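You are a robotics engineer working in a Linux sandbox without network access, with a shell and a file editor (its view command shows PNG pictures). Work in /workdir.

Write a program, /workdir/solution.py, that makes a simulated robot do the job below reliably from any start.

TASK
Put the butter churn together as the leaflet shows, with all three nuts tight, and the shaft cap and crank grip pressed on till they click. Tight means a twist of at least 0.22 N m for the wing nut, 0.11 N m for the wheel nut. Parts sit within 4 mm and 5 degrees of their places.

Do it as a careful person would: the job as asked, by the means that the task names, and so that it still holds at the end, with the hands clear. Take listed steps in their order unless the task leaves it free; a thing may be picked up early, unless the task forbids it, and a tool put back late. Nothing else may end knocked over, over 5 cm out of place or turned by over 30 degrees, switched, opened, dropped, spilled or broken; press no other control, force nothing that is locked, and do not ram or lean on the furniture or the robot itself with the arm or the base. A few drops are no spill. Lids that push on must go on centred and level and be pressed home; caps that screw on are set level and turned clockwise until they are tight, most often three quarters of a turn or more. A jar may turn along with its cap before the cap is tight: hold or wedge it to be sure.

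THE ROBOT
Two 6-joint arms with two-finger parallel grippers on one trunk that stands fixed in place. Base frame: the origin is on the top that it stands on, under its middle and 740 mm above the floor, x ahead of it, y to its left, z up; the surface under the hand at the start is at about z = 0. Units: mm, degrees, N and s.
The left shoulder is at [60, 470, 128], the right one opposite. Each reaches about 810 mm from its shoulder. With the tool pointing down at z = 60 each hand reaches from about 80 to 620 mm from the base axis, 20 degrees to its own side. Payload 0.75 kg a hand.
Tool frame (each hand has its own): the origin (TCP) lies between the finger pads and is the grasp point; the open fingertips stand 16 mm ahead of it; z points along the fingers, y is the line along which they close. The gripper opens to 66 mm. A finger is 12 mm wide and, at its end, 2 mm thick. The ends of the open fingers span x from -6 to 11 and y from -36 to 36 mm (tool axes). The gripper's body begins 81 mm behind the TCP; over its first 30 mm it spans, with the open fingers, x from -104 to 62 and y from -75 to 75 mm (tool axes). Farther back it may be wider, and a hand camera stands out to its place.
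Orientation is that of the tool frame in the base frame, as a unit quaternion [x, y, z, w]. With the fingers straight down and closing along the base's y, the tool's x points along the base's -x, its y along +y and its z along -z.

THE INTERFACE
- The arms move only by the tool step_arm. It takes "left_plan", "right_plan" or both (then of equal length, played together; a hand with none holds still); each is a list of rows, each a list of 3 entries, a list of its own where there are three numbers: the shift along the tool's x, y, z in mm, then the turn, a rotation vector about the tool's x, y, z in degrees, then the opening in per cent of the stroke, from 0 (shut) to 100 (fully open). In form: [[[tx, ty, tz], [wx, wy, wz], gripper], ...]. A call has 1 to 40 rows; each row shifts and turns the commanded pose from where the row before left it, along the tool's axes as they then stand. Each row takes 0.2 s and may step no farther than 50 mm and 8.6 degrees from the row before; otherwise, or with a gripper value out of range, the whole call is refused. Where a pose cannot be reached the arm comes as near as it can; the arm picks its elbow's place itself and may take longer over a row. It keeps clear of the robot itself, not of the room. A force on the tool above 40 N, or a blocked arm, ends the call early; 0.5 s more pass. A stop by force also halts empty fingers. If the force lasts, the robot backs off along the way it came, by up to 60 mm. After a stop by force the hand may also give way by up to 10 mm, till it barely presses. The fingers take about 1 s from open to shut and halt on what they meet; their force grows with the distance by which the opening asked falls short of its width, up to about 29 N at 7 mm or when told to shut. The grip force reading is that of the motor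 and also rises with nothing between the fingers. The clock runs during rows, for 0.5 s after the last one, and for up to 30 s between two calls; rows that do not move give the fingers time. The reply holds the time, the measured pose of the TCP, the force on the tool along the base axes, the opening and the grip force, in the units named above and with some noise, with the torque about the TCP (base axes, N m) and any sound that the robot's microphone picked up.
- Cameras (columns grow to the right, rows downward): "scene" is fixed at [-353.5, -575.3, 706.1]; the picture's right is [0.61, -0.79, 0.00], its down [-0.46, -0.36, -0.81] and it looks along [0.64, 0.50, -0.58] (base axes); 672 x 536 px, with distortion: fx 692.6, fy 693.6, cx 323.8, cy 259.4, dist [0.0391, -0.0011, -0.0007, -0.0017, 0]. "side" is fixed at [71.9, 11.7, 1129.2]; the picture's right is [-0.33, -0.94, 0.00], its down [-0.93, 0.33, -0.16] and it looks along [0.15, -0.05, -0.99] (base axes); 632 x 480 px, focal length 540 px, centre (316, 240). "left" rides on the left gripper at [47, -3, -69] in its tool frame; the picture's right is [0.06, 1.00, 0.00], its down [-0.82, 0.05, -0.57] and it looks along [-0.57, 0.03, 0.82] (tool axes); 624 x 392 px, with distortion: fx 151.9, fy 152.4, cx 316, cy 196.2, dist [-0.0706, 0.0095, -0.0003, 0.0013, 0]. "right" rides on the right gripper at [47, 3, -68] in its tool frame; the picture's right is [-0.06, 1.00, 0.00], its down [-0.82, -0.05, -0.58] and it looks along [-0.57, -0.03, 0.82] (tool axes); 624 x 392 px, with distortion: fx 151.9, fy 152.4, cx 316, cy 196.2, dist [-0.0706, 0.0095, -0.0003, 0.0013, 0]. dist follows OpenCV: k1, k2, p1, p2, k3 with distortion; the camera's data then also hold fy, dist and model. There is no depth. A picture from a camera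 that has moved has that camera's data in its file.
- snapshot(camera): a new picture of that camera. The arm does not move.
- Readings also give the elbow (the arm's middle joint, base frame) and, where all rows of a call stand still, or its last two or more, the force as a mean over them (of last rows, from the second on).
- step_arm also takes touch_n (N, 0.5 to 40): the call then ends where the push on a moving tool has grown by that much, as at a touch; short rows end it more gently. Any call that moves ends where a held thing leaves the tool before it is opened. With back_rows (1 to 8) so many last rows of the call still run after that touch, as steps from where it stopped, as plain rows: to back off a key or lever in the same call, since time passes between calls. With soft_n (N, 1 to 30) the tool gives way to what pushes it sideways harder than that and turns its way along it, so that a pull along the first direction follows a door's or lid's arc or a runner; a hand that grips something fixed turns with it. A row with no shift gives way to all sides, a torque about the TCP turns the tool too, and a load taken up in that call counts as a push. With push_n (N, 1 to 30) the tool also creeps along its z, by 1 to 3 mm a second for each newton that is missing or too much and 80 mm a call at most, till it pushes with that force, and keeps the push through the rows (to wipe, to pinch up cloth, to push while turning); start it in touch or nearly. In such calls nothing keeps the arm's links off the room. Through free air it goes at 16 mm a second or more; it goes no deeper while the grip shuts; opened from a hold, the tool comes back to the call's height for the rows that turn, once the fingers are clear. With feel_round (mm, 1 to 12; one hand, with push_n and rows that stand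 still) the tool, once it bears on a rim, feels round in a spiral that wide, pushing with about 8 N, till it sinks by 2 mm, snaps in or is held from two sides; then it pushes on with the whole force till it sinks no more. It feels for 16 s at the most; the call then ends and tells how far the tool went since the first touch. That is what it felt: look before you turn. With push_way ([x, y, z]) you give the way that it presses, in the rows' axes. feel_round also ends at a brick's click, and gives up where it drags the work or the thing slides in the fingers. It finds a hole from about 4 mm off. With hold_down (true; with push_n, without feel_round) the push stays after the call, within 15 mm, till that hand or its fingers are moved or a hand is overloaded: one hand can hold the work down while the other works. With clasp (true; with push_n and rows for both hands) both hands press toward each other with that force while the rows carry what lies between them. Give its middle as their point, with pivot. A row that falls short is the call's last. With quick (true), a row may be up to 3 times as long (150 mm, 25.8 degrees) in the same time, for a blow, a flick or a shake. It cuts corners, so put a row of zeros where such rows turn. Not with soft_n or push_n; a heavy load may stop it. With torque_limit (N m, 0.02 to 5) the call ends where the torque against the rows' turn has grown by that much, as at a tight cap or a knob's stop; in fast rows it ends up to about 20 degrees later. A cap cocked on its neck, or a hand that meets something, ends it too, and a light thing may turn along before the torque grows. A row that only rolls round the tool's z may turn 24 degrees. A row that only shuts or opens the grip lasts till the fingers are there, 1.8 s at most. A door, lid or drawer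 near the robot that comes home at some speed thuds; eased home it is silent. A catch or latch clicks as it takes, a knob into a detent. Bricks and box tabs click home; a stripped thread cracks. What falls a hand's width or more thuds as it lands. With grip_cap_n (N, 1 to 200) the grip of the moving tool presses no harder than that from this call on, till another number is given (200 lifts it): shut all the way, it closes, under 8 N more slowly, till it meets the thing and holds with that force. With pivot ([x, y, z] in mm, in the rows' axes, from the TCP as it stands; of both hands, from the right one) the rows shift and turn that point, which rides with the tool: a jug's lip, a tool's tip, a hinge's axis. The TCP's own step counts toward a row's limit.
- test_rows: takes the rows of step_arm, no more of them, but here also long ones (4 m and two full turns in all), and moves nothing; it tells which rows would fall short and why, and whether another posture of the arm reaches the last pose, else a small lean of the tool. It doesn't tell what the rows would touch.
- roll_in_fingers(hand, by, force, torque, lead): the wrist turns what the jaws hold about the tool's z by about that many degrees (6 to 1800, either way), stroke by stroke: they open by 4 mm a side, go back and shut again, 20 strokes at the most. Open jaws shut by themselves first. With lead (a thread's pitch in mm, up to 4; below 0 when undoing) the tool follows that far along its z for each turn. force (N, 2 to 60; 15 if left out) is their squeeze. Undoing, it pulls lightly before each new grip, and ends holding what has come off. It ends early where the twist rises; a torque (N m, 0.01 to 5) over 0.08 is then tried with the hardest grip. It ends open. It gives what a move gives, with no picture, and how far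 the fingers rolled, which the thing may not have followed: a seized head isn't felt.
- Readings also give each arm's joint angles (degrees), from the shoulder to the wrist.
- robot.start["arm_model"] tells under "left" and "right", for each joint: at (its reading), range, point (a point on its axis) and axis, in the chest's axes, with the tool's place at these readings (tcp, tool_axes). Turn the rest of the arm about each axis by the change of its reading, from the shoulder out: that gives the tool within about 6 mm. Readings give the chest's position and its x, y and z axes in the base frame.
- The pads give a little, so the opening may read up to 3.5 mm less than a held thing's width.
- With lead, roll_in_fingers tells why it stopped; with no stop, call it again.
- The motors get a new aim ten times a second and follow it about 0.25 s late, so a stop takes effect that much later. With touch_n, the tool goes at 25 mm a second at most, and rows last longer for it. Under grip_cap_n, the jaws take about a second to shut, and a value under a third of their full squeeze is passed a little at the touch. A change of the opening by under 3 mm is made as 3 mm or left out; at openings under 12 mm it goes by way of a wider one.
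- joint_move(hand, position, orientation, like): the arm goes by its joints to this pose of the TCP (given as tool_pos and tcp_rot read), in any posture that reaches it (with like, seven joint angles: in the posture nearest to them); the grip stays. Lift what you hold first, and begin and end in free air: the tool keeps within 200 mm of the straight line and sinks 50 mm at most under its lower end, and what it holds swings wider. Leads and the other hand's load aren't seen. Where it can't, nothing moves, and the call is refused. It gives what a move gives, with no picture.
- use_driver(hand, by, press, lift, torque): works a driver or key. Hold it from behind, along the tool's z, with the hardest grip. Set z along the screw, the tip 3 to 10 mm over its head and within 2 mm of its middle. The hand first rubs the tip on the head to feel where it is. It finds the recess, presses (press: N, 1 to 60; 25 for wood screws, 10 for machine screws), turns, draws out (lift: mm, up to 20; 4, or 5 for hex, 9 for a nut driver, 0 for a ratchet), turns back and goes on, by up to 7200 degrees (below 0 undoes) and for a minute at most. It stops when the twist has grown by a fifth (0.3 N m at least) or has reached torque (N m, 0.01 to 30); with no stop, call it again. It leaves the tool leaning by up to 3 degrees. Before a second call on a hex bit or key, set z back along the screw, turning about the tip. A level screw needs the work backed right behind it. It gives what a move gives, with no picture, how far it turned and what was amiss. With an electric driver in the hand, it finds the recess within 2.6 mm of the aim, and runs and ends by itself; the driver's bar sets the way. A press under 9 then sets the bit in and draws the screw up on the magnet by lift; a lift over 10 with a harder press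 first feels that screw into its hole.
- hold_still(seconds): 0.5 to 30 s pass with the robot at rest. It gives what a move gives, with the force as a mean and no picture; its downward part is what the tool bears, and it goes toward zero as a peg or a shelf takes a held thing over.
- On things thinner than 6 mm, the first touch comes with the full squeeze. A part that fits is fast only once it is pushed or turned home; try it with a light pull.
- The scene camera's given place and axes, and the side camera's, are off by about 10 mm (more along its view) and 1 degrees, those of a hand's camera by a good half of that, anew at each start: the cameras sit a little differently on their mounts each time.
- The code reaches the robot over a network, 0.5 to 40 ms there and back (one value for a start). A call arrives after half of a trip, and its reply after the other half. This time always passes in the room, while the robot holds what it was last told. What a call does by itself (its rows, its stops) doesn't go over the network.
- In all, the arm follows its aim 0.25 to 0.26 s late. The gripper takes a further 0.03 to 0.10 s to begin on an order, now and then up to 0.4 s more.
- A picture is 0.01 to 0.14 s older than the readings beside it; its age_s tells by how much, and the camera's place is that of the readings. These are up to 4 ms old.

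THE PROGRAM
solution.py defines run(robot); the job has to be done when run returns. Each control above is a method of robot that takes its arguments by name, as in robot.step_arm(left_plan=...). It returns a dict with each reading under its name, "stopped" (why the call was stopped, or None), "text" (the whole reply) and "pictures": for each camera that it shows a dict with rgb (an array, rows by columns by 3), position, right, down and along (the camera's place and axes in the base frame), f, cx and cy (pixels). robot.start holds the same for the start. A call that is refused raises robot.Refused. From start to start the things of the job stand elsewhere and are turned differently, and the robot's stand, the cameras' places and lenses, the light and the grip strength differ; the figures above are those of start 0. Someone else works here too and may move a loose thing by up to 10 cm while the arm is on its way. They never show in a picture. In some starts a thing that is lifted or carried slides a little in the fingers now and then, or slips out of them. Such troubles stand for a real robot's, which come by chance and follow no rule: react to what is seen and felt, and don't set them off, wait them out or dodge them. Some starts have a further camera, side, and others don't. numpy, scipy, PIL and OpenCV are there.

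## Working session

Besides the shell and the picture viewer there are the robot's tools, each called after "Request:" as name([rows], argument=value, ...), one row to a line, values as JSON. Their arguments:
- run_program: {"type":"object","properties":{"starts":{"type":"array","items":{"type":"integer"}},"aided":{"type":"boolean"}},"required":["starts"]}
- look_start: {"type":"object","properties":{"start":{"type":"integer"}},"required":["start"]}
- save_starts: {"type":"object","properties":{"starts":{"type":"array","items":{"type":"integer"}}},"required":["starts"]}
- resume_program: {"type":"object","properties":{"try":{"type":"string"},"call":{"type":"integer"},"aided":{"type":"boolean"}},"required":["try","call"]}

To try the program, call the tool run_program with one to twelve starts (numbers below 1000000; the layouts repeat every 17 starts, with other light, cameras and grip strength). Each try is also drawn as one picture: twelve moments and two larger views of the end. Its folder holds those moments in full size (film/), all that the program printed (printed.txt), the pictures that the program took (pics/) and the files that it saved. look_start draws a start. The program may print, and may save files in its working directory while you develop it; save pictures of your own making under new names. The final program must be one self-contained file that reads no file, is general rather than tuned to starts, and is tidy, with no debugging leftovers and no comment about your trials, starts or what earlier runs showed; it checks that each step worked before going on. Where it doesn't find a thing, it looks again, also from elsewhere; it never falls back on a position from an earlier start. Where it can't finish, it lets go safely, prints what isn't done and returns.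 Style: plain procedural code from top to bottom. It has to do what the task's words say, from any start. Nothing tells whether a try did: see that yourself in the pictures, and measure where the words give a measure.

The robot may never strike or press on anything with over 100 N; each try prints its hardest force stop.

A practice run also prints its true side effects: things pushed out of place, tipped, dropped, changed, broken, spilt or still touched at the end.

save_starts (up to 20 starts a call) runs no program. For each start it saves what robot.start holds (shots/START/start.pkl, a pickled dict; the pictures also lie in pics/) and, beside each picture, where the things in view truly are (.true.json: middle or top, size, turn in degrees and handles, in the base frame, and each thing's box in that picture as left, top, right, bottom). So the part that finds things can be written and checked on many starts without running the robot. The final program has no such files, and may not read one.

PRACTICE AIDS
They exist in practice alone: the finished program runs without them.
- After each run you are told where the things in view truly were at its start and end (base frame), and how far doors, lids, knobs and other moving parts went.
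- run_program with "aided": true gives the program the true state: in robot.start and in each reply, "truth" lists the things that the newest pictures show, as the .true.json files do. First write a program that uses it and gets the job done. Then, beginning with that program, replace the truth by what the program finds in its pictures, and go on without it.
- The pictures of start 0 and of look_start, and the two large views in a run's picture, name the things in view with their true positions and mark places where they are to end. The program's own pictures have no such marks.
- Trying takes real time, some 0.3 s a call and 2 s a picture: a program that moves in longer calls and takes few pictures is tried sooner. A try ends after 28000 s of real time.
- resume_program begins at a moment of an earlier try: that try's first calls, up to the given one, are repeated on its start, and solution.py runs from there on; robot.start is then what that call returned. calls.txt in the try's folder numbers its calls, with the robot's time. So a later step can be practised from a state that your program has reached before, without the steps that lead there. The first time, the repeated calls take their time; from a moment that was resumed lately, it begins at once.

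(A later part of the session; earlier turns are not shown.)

```bash
cd /workdir; cat src/d_shapes.py src/e_fit.py
```

```text
# ---------------------------------------------------------------- the parts' shapes

def circle(radius, at=(0, 0)):
    a = np.linspace(0, 2 * np.pi, 97)[:-1]
    return np.c_[np.cos(a), np.sin(a)] * radius + at


def rounded(length, width, corner=0.0):
    """Outline of a rectangle with round corners."""
    quarter = circle(corner)[:25:4] + [length / 2 - corner, width / 2 - corner]
    return np.vstack([quarter, quarter[::-1] * [-1, 1], -quarter, quarter[::-1] * [1, -1]])


def repeated(piece, count):
    """Outline made of a piece that repeats round the middle."""
    return np.vstack([np.array(piece) @ rot_z(360 * k / count)[:2, :2].T for k in range(count)])


def filled(outlines, cell):
    """A raster of the area within some outlines, with the origin in its middle."""
    half = int(max(abs(o).max() for o in outlines) / cell) + 3
    raster = np.zeros((2 * half + 1, 2 * half + 1), np.uint8)
    for outline in outlines:
        cv2.fillPoly(raster, [np.round((outline[:, ::-1] / cell + half) * 16).astype(np.int32)], 1, shift=4)
    return raster, half


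def joined(*outlines):
    raster, half = filled(outlines, 0.1)
    contour = cv2.findContours(raster, cv2.RETR_EXTERNAL, cv2.CHAIN_APPROX_NONE)[0][0]
    return (cv2.approxPolyDP(contour, 1.2, True)[:, 0, ::-1] - half) * 0.1


def slab(outline, low, high, hole=False, axes=np.eye(3), rims=(True, True)):
    """An outline drawn out between two heights."""
    raster, half = filled([outline], 0.25)
    depth = cv2.distanceTransform(raster, cv2.DIST_L2, 3) - cv2.distanceTransform(1 - raster, cv2.DIST_L2, 3)
    return Record(outline=outline, low=low, high=high, hole=hole, axes=axes, rims=rims, depth=depth * 0.25, half=half,
                  profile=None)


def turned(profile, at=(0, 0), hole=False, rims=(True, True)):
    """A round piece, from its radius at rising heights."""
    profile = np.array(profile, float)
    return Record(profile=profile, at=np.array(at, float), low=profile[0, 0], high=profile[-1, 0], hole=hole,
                  axes=np.eye(3), rims=rims)


def disc(radius, low, high, at=(0, 0), hole=False, rims=(True, True)):
    return turned([(low, radius), (high, radius)], at, hole, rims)


def depth_in(piece, points):
    """How far points lie inside a piece; negative outside."""
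    local = points @ piece.axes
    if piece.profile is None:
        index = np.clip(np.round(local[:, :2] / 0.25).astype(int) + piece.half, 0, 2 * piece.half)
        across = piece.depth[index[:, 0], index[:, 1]]
    else:
        across = np.interp(local[:, 2], *piece.profile.T) - norm(local[:, :2] - piece.at)
    return across if piece.hole else np.minimum(across, np.minimum(local[:, 2] - piece.low, piece.high - local[:, 2]))


def inside(shape, points):
    solid = np.zeros(len(points), bool)
    near = np.flatnonzero((norm(points[:, :2]) < shape.radius) & (points[:, 2] > 0) & (points[:, 2] < shape.height))
    points = points[near]
    for piece in shape.pieces:
        if piece.hole:
            solid[near] &= ~((depth_in(piece, points) > -0.4) & (points[:, 2] >= piece.low) & (points[:, 2] <= piece.high))
        else:
            solid[near] |= depth_in(piece, points) > 0.4
    return solid


def along_outline(outline, spacing):
    """Evenly spaced points of an outline, with its direction there."""
    closed = np.vstack([outline, outline[:1]])
    run = np.r_[0, np.cumsum(norm(np.diff(closed, axis=0)))]
    marks = np.arange(0.4, run[-1] - 0.3, spacing)
    ahead, behind = (np.c_[np.interp(marks + d, run, closed[:, 0]), np.interp(marks + d, run, closed[:, 1])] for d in (0.3, -0.3))
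    return (ahead + behind) / 2, (ahead - behind) / norm(ahead - behind)[:, None]


def make_shape(pieces, spacing, period=0, clear=False):
    """A part's edges (point, direction), round flanks (axis point, radius, slope) and balls. period: its symmetry."""
    edges, flanks, balls = [np.zeros((0, 6))], [np.zeros((0, 5))], []
    for piece in pieces:
        round_piece = piece.profile is not None
        rims = [circle(r, piece.at) for r in piece.profile[[0, -1], 1]] if round_piece else [piece.outline] * 2
        for outline, z, shown in zip(rims, (piece.low, piece.high), piece.rims):
            xy, way = along_outline(outline, min(spacing, np.ptp(outline) / 6))
            if shown:
                edges.append(np.c_[np.c_[xy, np.full(len(xy), z)] @ piece.axes.T, np.c_[way, 0 * way[:, 0]] @ piece.axes.T])
        if piece.hole:
            continue
        levels = np.arange(piece.low + 1, piece.high - 0.9, spacing)
        if round_piece:
            radii = [np.interp(levels + d, *piece.profile.T) for d in (0, 0.5, -0.5)]
            flanks.append(np.c_[np.tile(piece.at, (len(levels), 1)), levels, radii[0], radii[1] - radii[2]])
        elif len(piece.outline) == 4:
            edges += [np.c_[np.tile(corner, (len(levels), 1)), levels, np.tile(UP, (len(levels), 1))] for corner in piece.outline]
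        widest = circle(piece.profile[:, 1].max(), piece.at) if round_piece else piece.outline
        if np.ptp(widest, axis=0).max() < 16:
            balls.append(rod((*widest.mean(0), piece.low + 2), (*widest.mean(0), piece.high - 2), np.ptp(widest[:, 0]) / 2))
        else:
            xy = along_outline(widest, 7)[0]
            for z in np.arange(piece.high - 1, piece.low, -14):
                balls.append(np.c_[np.c_[xy, np.full(len(xy), z)] @ piece.axes.T, np.full(len(xy), 1.5)])
    edges, balls = np.vstack(edges), np.vstack(balls)
    return Record(pieces=pieces, clear=clear, edges=edges, flanks=np.vstack(flanks), balls=balls, period=period,
                  radius=(norm(balls[:, :2]) + balls[:, 3]).max() + 2.5, height=max((p.high for p in pieces if p.axes[2, 2] > 0.9)) + 10)


def square(side):
    return repeated([(side / 2, side / 2)], 4)


def gear(teeth, root, tip, root_width, middle_width, tip_width):
    flank = np.array([(root, root_width / 2), (0.45 * root + 0.55 * tip, middle_width / 2), (tip, tip_width / 2)])
    return repeated(np.vstack([flank * [1, -1], flank[::-1]]), teeth)


STUD, AXLE, CORK_HOLE, CRANK = 72.0, 50.0, -33.0, 29.0
TOP, BOTTOM, NEITHER = (False, True), (True, False), (False, False)


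def make_shapes():
    ends = ((STUD, 0), (-STUD, 0))
    wing = np.array([(7.5, 3), (15.7, 6.2), (18, 15.5), (17.2, 18.2), (14, 19.8), (10.5, 19.4), (6.5, 11)])
    return {
        "base": make_shape([slab(rounded(190, 130, 14), 0, 10), disc(59, 10, 15.5, rims=TOP), disc(55, 10, 15.5, hole=True, rims=TOP)]
                           + [piece for at in ends for piece in (
                               disc(7, 10, 13, at, rims=TOP), disc(3.7, 13, 148, at, rims=TOP))], 5, 180),
        "jar": make_shape([disc(52, 0, 112), disc(49, 4, 112, hole=True, rims=TOP), disc(11, 4, 31.5, rims=TOP),
                           disc(6.6, 30, 31.5, hole=True, rims=TOP)], 5, clear=True),
        "holder": make_shape([disc(22, 0, 26)], 3),
        "shaft": make_shape([disc(3.5, 0, 25, rims=BOTTOM), disc(9, 25, 29), slab(square(8), 29, 94, rims=NEITHER),
                             disc(3.5, 96, 136, rims=NEITHER), slab(square(5), 136, 151, rims=NEITHER),
                             disc(2, 152, 158, rims=TOP)], 2, 90),
        "paddle": make_shape([slab(repeated([(10.8, -3), (40.8, -3), (40.8, 3), (10.8, 3), (10.8, 10.8)], 4), 0, 30),
                              slab(square(8.7), 0, 30, hole=True, rims=TOP)], 3, 90),
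        "seal": make_shape([disc(48, 0, 11, rims=BOTTOM), disc(55, 11, 14), disc(43.4, 0, 14, hole=True)], 4),
        "lid": make_shape([slab(joined(circle(58.3), rounded(172, 30, 8), circle(15, (0, AXLE))), 0, 14), disc(12, 14, 26),
                           disc(3.7, 14, 47, (0, AXLE)), disc(2.7, 47, 55, (0, AXLE), rims=TOP), disc(3.9, 0, 26, hole=True, rims=TOP),
                           disc(9.6, 0, 14, (0, CORK_HOLE), True, TOP)] + [disc(4.6, 0, 14, at, True, TOP) for at in ends], 4, 360),
        "wing nut": make_shape([disc(7.8, 0, 11.3), slab(wing, -2, 2, axes=rot_x(90)), slab(wing * [-1, 1], -2, 2, axes=rot_x(90)),
                                disc(4.4, 0, 11.3, hole=True)], 1.2, 180),
        "cork": make_shape([turned([(0, 8.2), (2, 9.2), (11, 9.2)], rims=BOTTOM), disc(12.9, 11, 25.3)], 1.5),
        "pinion": make_shape([slab(gear(10, 9, 13.8, 3.8, 3, 1.5) @ rot_z(18)[:2, :2].T, 0, 9.7), disc(8, 9.7, 16, rims=TOP),
                              slab(square(5.9), 0, 16, hole=True, rims=TOP)], 1.2, 180),
        "cap": make_shape([turned([(0, 8), (12.5, 8), (14.2, 7.2)]), disc(2.4, 0, 7, hole=True, rims=BOTTOM)], 1.2),
        "spacer": make_shape([disc(9.4, 0, 12), disc(4.4, 0, 12, hole=True)], 1.2),
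        "wheel": make_shape([slab(gear(32, 35.5, 40.3, 5, 3.4, 1.4) @ rot_z(5.625)[:2, :2].T, 0, 10, rims=TOP), disc(11, 10, 19),
                             disc(7, 10, 12, (CRANK, 0), rims=TOP), disc(2.8, 12, 27, (CRANK, 0), rims=TOP),
                             disc(3.9, 0, 19, hole=True, rims=TOP)], 2, 360),
        "wheel nut": make_shape([disc(7.8, 0, 11, rims=BOTTOM), slab(repeated([polar(12.2, 0)[:2], polar(11, 22.5)[:2]], 8), 11, 21.5)], 1.2, 45),
        "grip": make_shape([turned([(0, 7.5), (24, 7.5), (29, 8.5), (36, 10.2), (42, 10.3), (45.5, 9.5), (47.5, 7.5), (48, 5)], rims=BOTTOM),
                            disc(3.5, 0, 15, hole=True, rims=BOTTOM)], 1.5),
        "wheel from afar": make_shape([disc(38.5, 0, 10, rims=TOP), disc(11, 10, 19), disc(7, 10, 12, (CRANK, 0), rims=TOP),
                                       disc(2.8, 12, 27, (CRANK, 0), rims=TOP)], 3, 360),
        "pinion from afar": make_shape([disc(12.3, 0, 9.7), disc(8, 9.7, 16, rims=TOP)], 2),
        "wheel nut from afar": make_shape([disc(7.8, 0, 11, rims=BOTTOM), disc(11.7, 11, 21.5)], 2),
        "crank pin": make_shape([disc(7, 10, 12, (CRANK, 0), rims=TOP), disc(2.8, 12, 27, (CRANK, 0), rims=TOP)], 1, 360),
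        "shaft's top": make_shape([slab(square(5), 136, 151, rims=NEITHER), disc(2, 152, 158, rims=TOP)], 1, 90),
        "pinion's hole": make_shape([disc(8, 9.7, 16, rims=NEITHER), slab(square(5.9), 0, 16, hole=True, rims=TOP)], 0.5, 90),
    }


# ---------------------------------------------------------------- fitting shapes to the edges in pictures

RAY_STEPS = np.r_[0.8, 1.6, 2.5, 4:30:2, 30:130:5]
ON_TABLE = np.array([1, 1, 0, 0, 0, 1.0])


def edge_maps(view):
    """The products of the picture's colour slopes, in units of its noise."""
    if not hasattr(view, "slopes"):
        image = blur(np.sqrt(view.rgb.astype(np.float32) + 3), 0.8)
        grey = image.mean(2, keepdims=True)
        image = grey + 1.6 * (image - grey)
        du, dv = cv2.Scharr(image, cv2.CV_32F, 1, 0), cv2.Scharr(image, cv2.CV_32F, 0, 1)
        slopes = np.dstack([(du * du).sum(2), (du * dv).sum(2), (dv * dv).sum(2)])
        noise = np.percentile(slopes[..., 0] + slopes[..., 2], 35)
        view.slopes = slopes / np.float32(max(noise, 3.0))
    return view.slopes


def unseen(view, points, solids):
    """Which points are off the picture, or behind the fingers or some solids (shape, place, axes)."""
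    pixels = project(view, points)
    hidden = (pixels < 3).any(1) | (pixels > np.array(view.rgb.shape[1::-1]) - 4).any(1)
    way = view.eye - points
    length = norm(way)[:, None]
    marks = (points[:, None] + (way / length)[:, None] * np.minimum(RAY_STEPS, length)[..., None]).reshape(-1, 3)
    for shape, p, axes in solids:
        if not shape.clear:
            hidden |= inside(shape, (marks - p) @ axes).reshape(len(points), -1).any(1)
    x, y, z = np.moveaxis((view.eye - (way / length)[:, None] * np.minimum(np.arange(16, 110, 3), length)[..., None] - view.p) @ view.axes, 2, 0)
    back, out = 16 - z, abs(y) - view.opening / 2
    return hidden | ((back > -1.5) & (abs(x - PAD) < 6.5 + 0.25 * back) & (out > -0.7) & (out < 4.5 + 0.27 * back)).any(1)


def seen_edges(view, shape, p, axes, others=()):
    """Points and directions, in the part's axes, of the edges that this view should show."""
    eye = (view.eye - p) @ axes
    points, ways = [shape.edges[:, :3]], [shape.edges[:, 3:]]
    middle, radius, slope = shape.flanks[:, :3], shape.flanks[:, 3], shape.flanks[:, 4]
    to_eye = eye - middle
    cosine = (radius + slope * to_eye[:, 2]) / np.maximum(norm(to_eye[:, :2]), 1e-6)
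    shows = abs(cosine) < 0.9
    for side in (1, -1):
        a = np.arctan2(to_eye[shows, 1], to_eye[shows, 0]) + side * np.arccos(cosine[shows])
        out = np.c_[np.cos(a), np.sin(a), 0 * a]
        points.append(middle[shows] + out * radius[shows, None])
        ways.append(UP + out * slope[shows, None])
    points, ways = np.vstack(points), np.vstack(ways)
    solids = [(shape, p, axes)] + [(part.shape, part.p, part.axes) for part in others]
    shown = ~unseen(view, points @ axes.T + p, solids)
    return points[shown], ways[shown]


def edge_tracks(views, shape, p, axes, others, pivot, basis):
    """For each view: pixels and normals of the edges, and how the pixels move with the part's six freedoms."""
    tracks = []
    for view in views:
        points, ways = seen_edges(view, shape, p, axes, others)
        points, ways = points @ axes.T + p, ways @ axes.T
        pixels = project(view, points)
        tangent = project(view, points + 0.1 * ways) - pixels
        scale = 0.1 * view.matrix[0, 0] / norm(points - view.eye)
        long = norm(tangent) > 0.3 * scale
        points, pixels, tangent = points[long], pixels[long], tangent[long] / norm(tangent[long])[:, None]
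        shifts = [0.1 * b for b in basis.T] + [np.cross(0.1 * DEG * b, points - pivot) for b in basis.T]
        motion = np.stack([project(view, points + s) - pixels for s in shifts], 2) / 0.1
        if len(points):
            tracks.append((edge_maps(view), pixels, tangent[:, ::-1] * [1, -1], motion))
    return tracks


def across_edges(slopes, pixels, normals):
    """Squared slope across and along the edges, at pixels (..., edge, 2)."""
    s = sample(slopes, pixels)
    u, v = normals.T
    across = s[..., 0] * u * u + 2 * s[..., 1] * u * v + s[..., 2] * v * v
    return np.maximum(across, 0), np.maximum(s[..., 0] + s[..., 2] - across, 0)


def edge_support(tracks, steps):
    """How well the pictures bear out the edges, from 0 to about 1, after each of these steps."""
    total, count = 0, 0
    for slopes, pixels, normals, motion in tracks:
        some = np.s_[::max(len(pixels) * len(steps) // 400000, 1)]
        shifted = pixels[some] + np.einsum("nuk,hk->hnu", motion[some], steps)
        across, along = across_edges(slopes, shifted, normals[some])
        support = (across - along) / (across + along + 6) * (0.6 + 0.4 * across / (across + 150))
        total, count = total + support.mean(1) * len(pixels), count + len(pixels)
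    return total / max(count, 1) + np.zeros(len(steps))


def edge_misfits(tracks, reach):
    """Distance to the picture's edge along each normal, its weight, and how it changes with the six freedoms."""
    offsets = np.arange(-reach - 1, reach + 1.1, 0.5)
    misfits, weights, changes = [], [], []
    for slopes, pixels, normals, motion in tracks:
        across, along = across_edges(slopes, pixels + offsets[:, None, None] * normals, normals)
        strength = np.sqrt(across)
        peaks = (strength[2:-2] >= strength[1:-3]) & (strength[2:-2] > strength[3:-1]) & (across[2:-2] > along[2:-2])
        merit = peaks * np.sqrt(strength[2:-2]) * np.exp(-0.5 * (offsets[2:-2, None] / (0.6 * reach)) ** 2)
        best, each = merit.argmax(0) + 2, np.arange(len(pixels))
        three = [strength[best + d, each] for d in (-2, 0, 2)]
        misfits.append(offsets[best] + np.clip(peak_offset(three), -0.5, 0.5))
        weights.append((merit.max(0) > 0) * three[1] ** 2 / (three[1] ** 2 + 12))
        changes.append(np.einsum("nu,nuk->nk", normals, motion))
    return np.concatenate(misfits), np.concatenate(weights), np.vstack(changes)


def fit(views, shape, p, axes, spread, others=(), pivot=None, basis=np.eye(3), search=True):
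    """Fits a shape to the views, starting from a pose that is known to within spread (3 mm, 3 degrees along basis).

    Gives place, axes and the edges' support."""
    spread, total = np.array(spread, float), np.zeros(6)
    pivot = p if pivot is None else pivot
    widest = 3 + spread[3:].argmax()
    if spread[widest] > 10:
        angles = np.linspace(-1, 1, 2 * int(spread[widest] / 14 + 0.5) + 1)
        turns = [rot(a * spread[widest] * basis[:, widest - 3]) for a in angles]
        spread[widest] = 6
        fits = [fit(views, shape, pivot + turn @ (p - pivot), turn @ axes, spread, others, pivot, basis) for turn in turns]
        return fits[int(np.argmax([support for _, _, support in fits] - 0.02 * angles ** 2))]
    free = spread > 0
    dice = np.random.default_rng(0)
    for stage in ((1.0, 0.25) if search else ()) + (None,) * 5:
        tracks = edge_tracks(views, shape, p, axes, others, pivot, basis)
        if sum(len(track[1]) for track in tracks) < 12:
            return p, axes, 0.0
        if stage:
            steps = dice.uniform(-1.5, 1.5, (1500, 6)) * spread * stage
            for shrink in (0.25, 0.1, 0):
                merit = edge_support(tracks, steps) - 0.01 * (((total + steps)[:, free] / spread[free]) ** 2).sum(1)
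                best = steps[np.argsort(-merit)[:10]]
                steps = np.vstack([best, np.repeat(best, 30, 0) + dice.normal(0, shrink * stage, (300, 6)) * spread])
            step = best[0]
        else:
            misfit, weight, change = edge_misfits(tracks, 2)
            step = np.zeros(6)
            for _ in range(3):
                w = weight / (1 + ((misfit - change @ step) / 0.5) ** 2) / 1.5 ** 2
                a = change[:, free]
                step[free] = np.linalg.solve(a.T @ (a * w[:, None]) + np.diag(spread[free] ** -2),
                                             a.T @ (w * misfit) - total[free] / spread[free] ** 2)
        total += step
        turn = rot(basis @ step[3:])
        p, axes, pivot = pivot + turn @ (p - pivot) + basis @ step[:3], turn @ axes, pivot + basis @ step[:3]
    return p, axes, float(edge_support(tracks, step[None])[0])


def crispness(views, part):
    """The mean strength of the pictures' edges along those of a fitted part."""
    tracks = edge_tracks(views, part.shape, part.p, part.axes, (), part.p, np.eye(3))
    return np.sqrt(np.concatenate([across_edges(*track[:3])[0] for track in tracks] + [[0]])).mean()


def evidence(view, shape, p, axes, support):
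    """How many edge points of a fitted shape a view bears out."""
    return support * len(seen_edges(view, shape, p, axes)[0])


def edges_near(view, pixels, normals):
    return edge_misfits([(edge_maps(view), pixels, normals, np.zeros((len(pixels), 2, 6)))], 2)[:2]


def clear_edges(view, part):
    """Pixels and normals of those of a part's edges that a view shows clearly."""
    for _, pixels, normals, _ in edge_tracks([view], part.shape, part.p, part.axes, (), part.p, np.eye(3)):
        misfit, weight = edges_near(view, pixels, normals)
        clear = (weight > 0.7) & (abs(misfit) < 1)
        return (pixels + misfit[:, None] * normals)[clear], normals[clear]
    return np.zeros((0, 2)), np.zeros((0, 2))


def share_in_place(view, pixels, normals):
    """The share of some edges that a view still shows where they were, in the direction in which it is least."""
    if len(pixels) < 12:
        return 0.0
    misfit, weight = edges_near(view, pixels, normals)
    pull = (normals @ circle(1)[:48:4].T) ** 4
    return ((((weight > 0.4) & (abs(misfit) < 0.7)) @ pull + 0.5) / (pull.sum(0) + 1)).min()
```

```bash
cd /workdir; cat src/j_survey.py src/b_calib.py; cat dev/s.sh dev/slips.sh dev/r.sh
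```

```text
# ---------------------------------------------------------------- the first look round

HIGH = 350
# Poses of the hand: bearing and distance from the shoulder, height, yaw, pitch and roll.
MAIN_POSES = ((0, 280, 230, 60, 0, 0), (0, 480, 230, 0, 20, 0), (-15, 400, 260, -90, 0, 15), (-20, 520, 225, 40, 25, 0),
              (-30, 300, 225, -40, -12, 0), (-40, 450, 240, 90, 0, -15), (-45, 540, 225, -20, 15, 10), (-55, 330, 260, 20, 10, 18),
              (-62, 500, 225, -80, 5, 0), (-70, 540, 230, 60, 12, -12), (-80, 380, 225, 110, 0, 0), (-90, 280, 240, -30, 15, -15))
BACK_POSES = ((-105, 360, 230, 20, 15, 0), (-120, 420, 230, -40, 20, 0), (-130, 300, 240, 30, 10, 0), (-150, 300, 230, 70, 15, 0))
LEAFLET_POSES = ((-62, 400, HIGH, 50, 10), (-33, 390, HIGH, -3, 32))
LEAFLET_LEAN, LEAFLET_WIDTH, LEAFLET_HEIGHT = 0.5, 430, 280


def survey_pose(arm, out, radius, z, yaw=0, pitch=0, roll=0):
    """A pose given for the left arm, by its bearing and distance from the shoulder; mirrored for the right one."""
    side = np.sign(arm.shoulder[1])
    axes = rot_z(side * out) @ rot_y(-pitch) @ rot_x(side * roll) @ facing(side * yaw)
    return at_height(arm.shoulder + polar(radius, side * out), z), axes


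def rise(arm):
    """Lifts the hand straight up over everything, leaning it outward where the reach ends."""
    path, out = [], bearing(arm.p - arm.shoulder)
    for z in np.linspace(arm.p[2], max(HIGH, arm.p[2]), 8)[1:]:
        for pitch in range(0, 60, 2):
            axes = rot_z(out) @ rot_y(-pitch) @ rot_z(-out) @ arm.axes
            if within_reach(arm, at_height(arm.p, z), axes, 590):
                path.append(joints_for(arm, at_height(arm.p, z), axes))
                break
    follow(arm, path)


def go_high(arm, p, axes):
    goal = joints_for(arm, p, axes)
    path = np.linspace(arm.q, goal, int(abs(goal - arm.q).max() / 10) + 2)[1:]
    if follow(arm, [(raised(arm, q, HIGH) or [q])[-1] for q in path], 45):
        raise Trouble(world.reply["stopped"])


def track_corners(first, second):
    """Rays to the corners that two pictures from nearly the same place share."""
    one, two = (cv2.cvtColor(view.rgb, cv2.COLOR_RGB2GRAY) for view in (first, second))
    corners = cv2.goodFeaturesToTrack(one, 900, 0.01, 4)
    there, found, _ = cv2.calcOpticalFlowPyrLK(one, two, corners, None, winSize=(13, 13), maxLevel=3)
    back = cv2.calcOpticalFlowPyrLK(two, one, there, None, winSize=(13, 13), maxLevel=3)[0]
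    good = (found[:, 0] > 0) & (norm(back - corners)[:, 0] < 0.7)
    return (first, camera_rays(first, corners[good])), (second, camera_rays(second, there[good]))


def leaflet_tracks(arm):
    """Corners seen in pairs of pictures from high up."""
    tracks = []
    for out, *rest in LEAFLET_POSES:
        pair = []
        for step in (0, 4.5):
            go_high(arm, *survey_pose(arm, out + step, *rest))
            pair.append(look(arm))
        tracks.append(track_corners(*pair))
    go_high(arm, *survey_pose(arm, 0, 250, HIGH))
    return tracks


def triangulate(one, two):
    (first, a), (second, b) = one, two
    a, b = a @ first.frame.T, b @ second.frame.T
    across = np.cross(a, b)
    size = np.maximum(norm(across), 1e-6)
    depth = (np.cross(second.eye - first.eye, b) * across).sum(1) / size ** 2
    good = (depth > 60) & (abs(across @ (second.eye - first.eye)) / size < 0.01 * depth)
    return (first.eye + a * depth[:, None])[good]


def find_leaflet(tracks, slack):
    """Finds the leaning sheet among the corners that stand above the table, and marks it and its stand as obstacles."""
    points = np.vstack([triangulate(*track) for track in tracks])
    points = points[(points[:, 2] > 40) & (points[:, 2] < LEAFLET_HEIGHT + slack) & (norm(points[:, :2] - [300, 0]) < 600)]
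    best = np.zeros(0, int), 0, 0
    for yaw in range(-100, 101):
        offsets = points @ polar(1, yaw, -LEAFLET_LEAN)
        counts = (abs(offsets - offsets[:, None]) < slack).sum(1)
        if len(points) and counts.max() > len(best[0]):
            near = np.flatnonzero(abs(offsets - offsets[counts.argmax()]) < slack)
            best = near, yaw, np.median(offsets[near])
    near, yaw, offset = best
    if len(near) < 40:
        raise Trouble("the leaflet's stand is not found")
    along = points[near] @ polar(1, yaw + 90)
    middle = np.percentile(along[abs(along - np.median(along)) < LEAFLET_WIDTH * 0.8], [1.5, 98.5]).mean()
    side = LEAFLET_WIDTH / 2 - 10
    balls = [rod((22 + LEAFLET_LEAN * z, -side, z), (22 + LEAFLET_LEAN * z, side, z), 20, 28) for z in range(0, LEAFLET_HEIGHT, 25)]
    balls += [rod((150, y, 0), (150, y, 250), 20, 40) for y in (-150, 150)] + [rod((x, -side, -10), (x, side, -10), 20, 50) for x in (70, 120, 170)]
    world.leaflet_balls = moved(np.vstack(balls), rot_z(yaw) @ [offset, middle, 0], rot_z(yaw)) + [0, 0, 0, 2 * slack - 12]
    note('leaflet', len(points), len(near), yaw, offset, middle)


def survey_views(arm, poses, margin):
    """Pictures from these poses, or from as much above them as the obstacles ask for."""
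    views = []
    for pose in poses:
        low = joints_for(arm, *survey_pose(arm, *pose))
        for q in [low] + raised(arm, low, HIGH):
            path = (within_reach(arm, *true_pose(arm, q), 599) and clearance(arm, q, obstacles(arm)) > margin
                    and route(arm, arm.q, q, margin))
            if path:
                go(arm, path)
                views.append(look(arm))
                find_table(views[-1])
                break
    return views
# ---------------------------------------------------------------- calibration on the grain of the table

CELL = 2.5
MAP_CORNER = np.array([-420.0, -760.0])
MAP = np.dstack(np.meshgrid(np.arange(MAP_CORNER[0], 800, CELL), np.arange(MAP_CORNER[1], 760, CELL), [0.0],
                            indexing="ij")).astype(np.float32)
ERROR_SPREAD = np.r_[3, 1, 2, 3, 3, 3, 2, 2, 2, 0.3, 0.3, 0.35, 0.35, 0.35, 6, 6, 6]


def map_pixels(points):
    return (points[..., 1::-1] - MAP_CORNER[::-1]) / CELL


def find_table(view):
    """Marks the pixels that show bare table, and measures the table's colour."""
    logs = np.log(blur(view.rgb.astype(np.float32), 1.0) + 4)
    light = logs.mean(2)
    hue = logs - light[..., None]
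    slope = np.hypot(cv2.Sobel(light, cv2.CV_32F, 1, 0), cv2.Sobel(light, cv2.CV_32F, 0, 1)) / 8
    spots = MAP[::4, ::4].reshape(-1, 3)
    spots = spots[(norm(spots - view.eye) < 1.5 * view.eye[2] + 60) & (norm(spots - [300, 0, 0]) < 560)]
    pixels = project(view, spots)
    pixels = pixels[sample(slope, pixels, 1) < 0.02]
    if len(pixels) < 20:
        pixels = np.argwhere(slope < 0.02)[::7, ::-1]
    lights, hues = sample(light, pixels), sample(hue, pixels)
    plain = (lights > np.percentile(lights, 85) - 0.7) & (norm(hues) < np.percentile(norm(hues), 25) + 0.15)
    if not plain.any():
        plain[:] = True
    view.table_light, view.table_hue = np.median(lights[plain]), np.median(hues[plain], 0)
    bare = (abs(light - view.table_light) < 0.6) & (norm(hue - view.table_hue) < 0.06) & (slope < 0.024)
    view.bare = cv2.morphologyEx(bare.astype(np.uint8), cv2.MORPH_OPEN, np.ones((5, 5), np.uint8))


def table_grain(view):
    """The fine pattern of the table as the view shows it, laid out on the map, and where it is known."""
    pixels = project(view, MAP)
    pixels[norm(MAP - view.eye) > 2.2 * view.eye[2]] = -9
    known = cv2.erode(view.bare, np.ones((5, 5), np.uint8)).astype(np.float32)
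    known = (sample(known, pixels) > 0.99).astype(np.float32)
    light = sample(np.log(view.rgb.astype(np.float32).mean(2) + 4), pixels)
    grain = masked_blur(light, known, 0.9) - masked_blur(light, known, 4.5)
    return np.clip(grain, -0.04, 0.04) * known, known


def match_grain(first, second, reach, half=12):
    """Pairs of table points, as two views place them, that show the same patch of grain."""
    (a, a_known), (b, b_known) = first, second
    size, edge = 2 * half + 1, half + reach
    shared = cv2.blur(a_known * b_known, (size, size))[edge:-edge:half + 4, edge:-edge:half + 4]
    pairs = []
    for i, j in np.argwhere(shared > 0.7) * (half + 4) + edge:
        inner, outer = np.s_[i - half:i + half + 1, j - half:j + half + 1], np.s_[i - edge:i + edge + 1, j - edge:j + edge + 1]
        sums = [cv2.matchTemplate(u, v, cv2.TM_CCORR) for u, v in (
            (b[outer], a[inner]), (b[outer] ** 2, a_known[inner]), (b_known[outer], a[inner] ** 2))]
        score = sums[0] / np.sqrt(np.maximum(sums[1], 2e-3) * np.maximum(sums[2], 2e-3))
        u, v = np.unravel_index(score.argmax(), score.shape)
        if score[u, v] > 0.55 and 0 < u < 2 * reach and 0 < v < 2 * reach:
            pairs.append([[i, j], [i + u - reach + peak_offset(score[u - 1:u + 2, v]),
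                                   j + v - reach + peak_offset(score[u, v - 1:v + 2])]])
    pairs = np.array(pairs, float).reshape(-1, 2, 2) * CELL + MAP_CORNER
    return np.concatenate([pairs, np.zeros((len(pairs), 2, 1))], 2)


def peak_offset(three):
    return 0.5 * (three[0] - three[2]) / np.minimum(three[0] + three[2] - 2 * three[1], -1e-9)


def calibrate(views, rounds):
    """Finds both arms' errors from the table patches that several views share; gives the median misfit in mm."""
    for reach, partners in rounds:
        grains = [table_grain(view) for view in views]
        coarse = np.array([known[::6, ::6].ravel() for _, known in grains])
        overlap = coarse @ coarse.T
        couples = set()
        for i, view in enumerate(views):
            own = [j for j in np.argsort(-overlap[i]) if j != i and views[j].arm is view.arm]
            other = [j for j in np.argsort(-overlap[i]) if views[j].arm is not view.arm]
            couples |= {(min(i, j), max(i, j)) for j in own[:2 * partners:2] + other[:partners // 2]}
        links = []
        for i, j in sorted(couples):
            pairs = match_grain(grains[i], grains[j], reach)
            if len(pairs) > 3:
                links.append([(views[k], camera_rays(views[k], project(views[k], pairs[:, n])))
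                              for n, k in enumerate((i, j))])
        if len(links) < len(views) / 2:
            raise Trouble("the table shows too little grain to calibrate on")

        def misfit(x):
            for view in views:
                place_camera(view, x[:17] if view.arm is world.arms[0] else x[17:])
            gaps = [on_level(*one) - on_level(*two) for one, two in links]
            return np.concatenate(gaps)[:, :2]

        spread = np.tile(ERROR_SPREAD, 2)
        x = np.concatenate([arm.errors for arm in world.arms])
        for scale in (reach, reach / 2, reach / 4, reach / 4):
            weight = 1 / np.sqrt(1 + (norm(misfit(x))[:, None] / scale) ** 2) / 2
            x = least_squares(lambda y: np.r_[(weight * misfit(y)).ravel(), y / spread], x, max_nfev=3).x
        gap = np.median(norm(misfit(x)))
        for arm, errors in zip(world.arms, (x[:17], x[17:])):
            arm.errors = errors
    for arm in world.arms:
        arm.p, arm.axes = true_pose(arm, arm.q)
    return gap


#!/bin/bash
# s.sh run step [exclude] : the notes of one step
awk "/===== $2 /{f=1} /===== $(($2+1)) /{f=0} f" /workdir/runs/$1/notes.txt | grep "^[0-9]*|" | grep -v "    sink\|    settle\|travelled\|guess\|plain, fine\|closely\|\[cp ${3:+\\|$3}" | cut -c1-${W:-175}
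#!/bin/bash
for d in /workdir/runs/$1*; do echo "$(basename $d): $(grep -h 'TROUBLE' $d/notes.txt | sed 's/^[0-9|]* TROUBLE the //; s/ of the fingers//; s/fingers have not got hold of the/no-hold/' | cut -c1-40 | uniq -c | awk '{n=$1; $1=""; printf "%s%s;", $0, (n>1?" x" n:"")}' | cut -c1-${W:-400}) => $(tail -1 $d/printed.txt | cut -c1-60)"; done
#!/bin/bash
# r.sh run step stop : build for a resume at a step, stopping before another
sed "s/^STOP=99/STOP=${3:-99}/" /workdir/dev/m30.py > /tmp/m30.py; /workdir/build.sh /tmp/m30.py $1 s$2; python3 /workdir/dev/undef.py /workdir/solution.py
```

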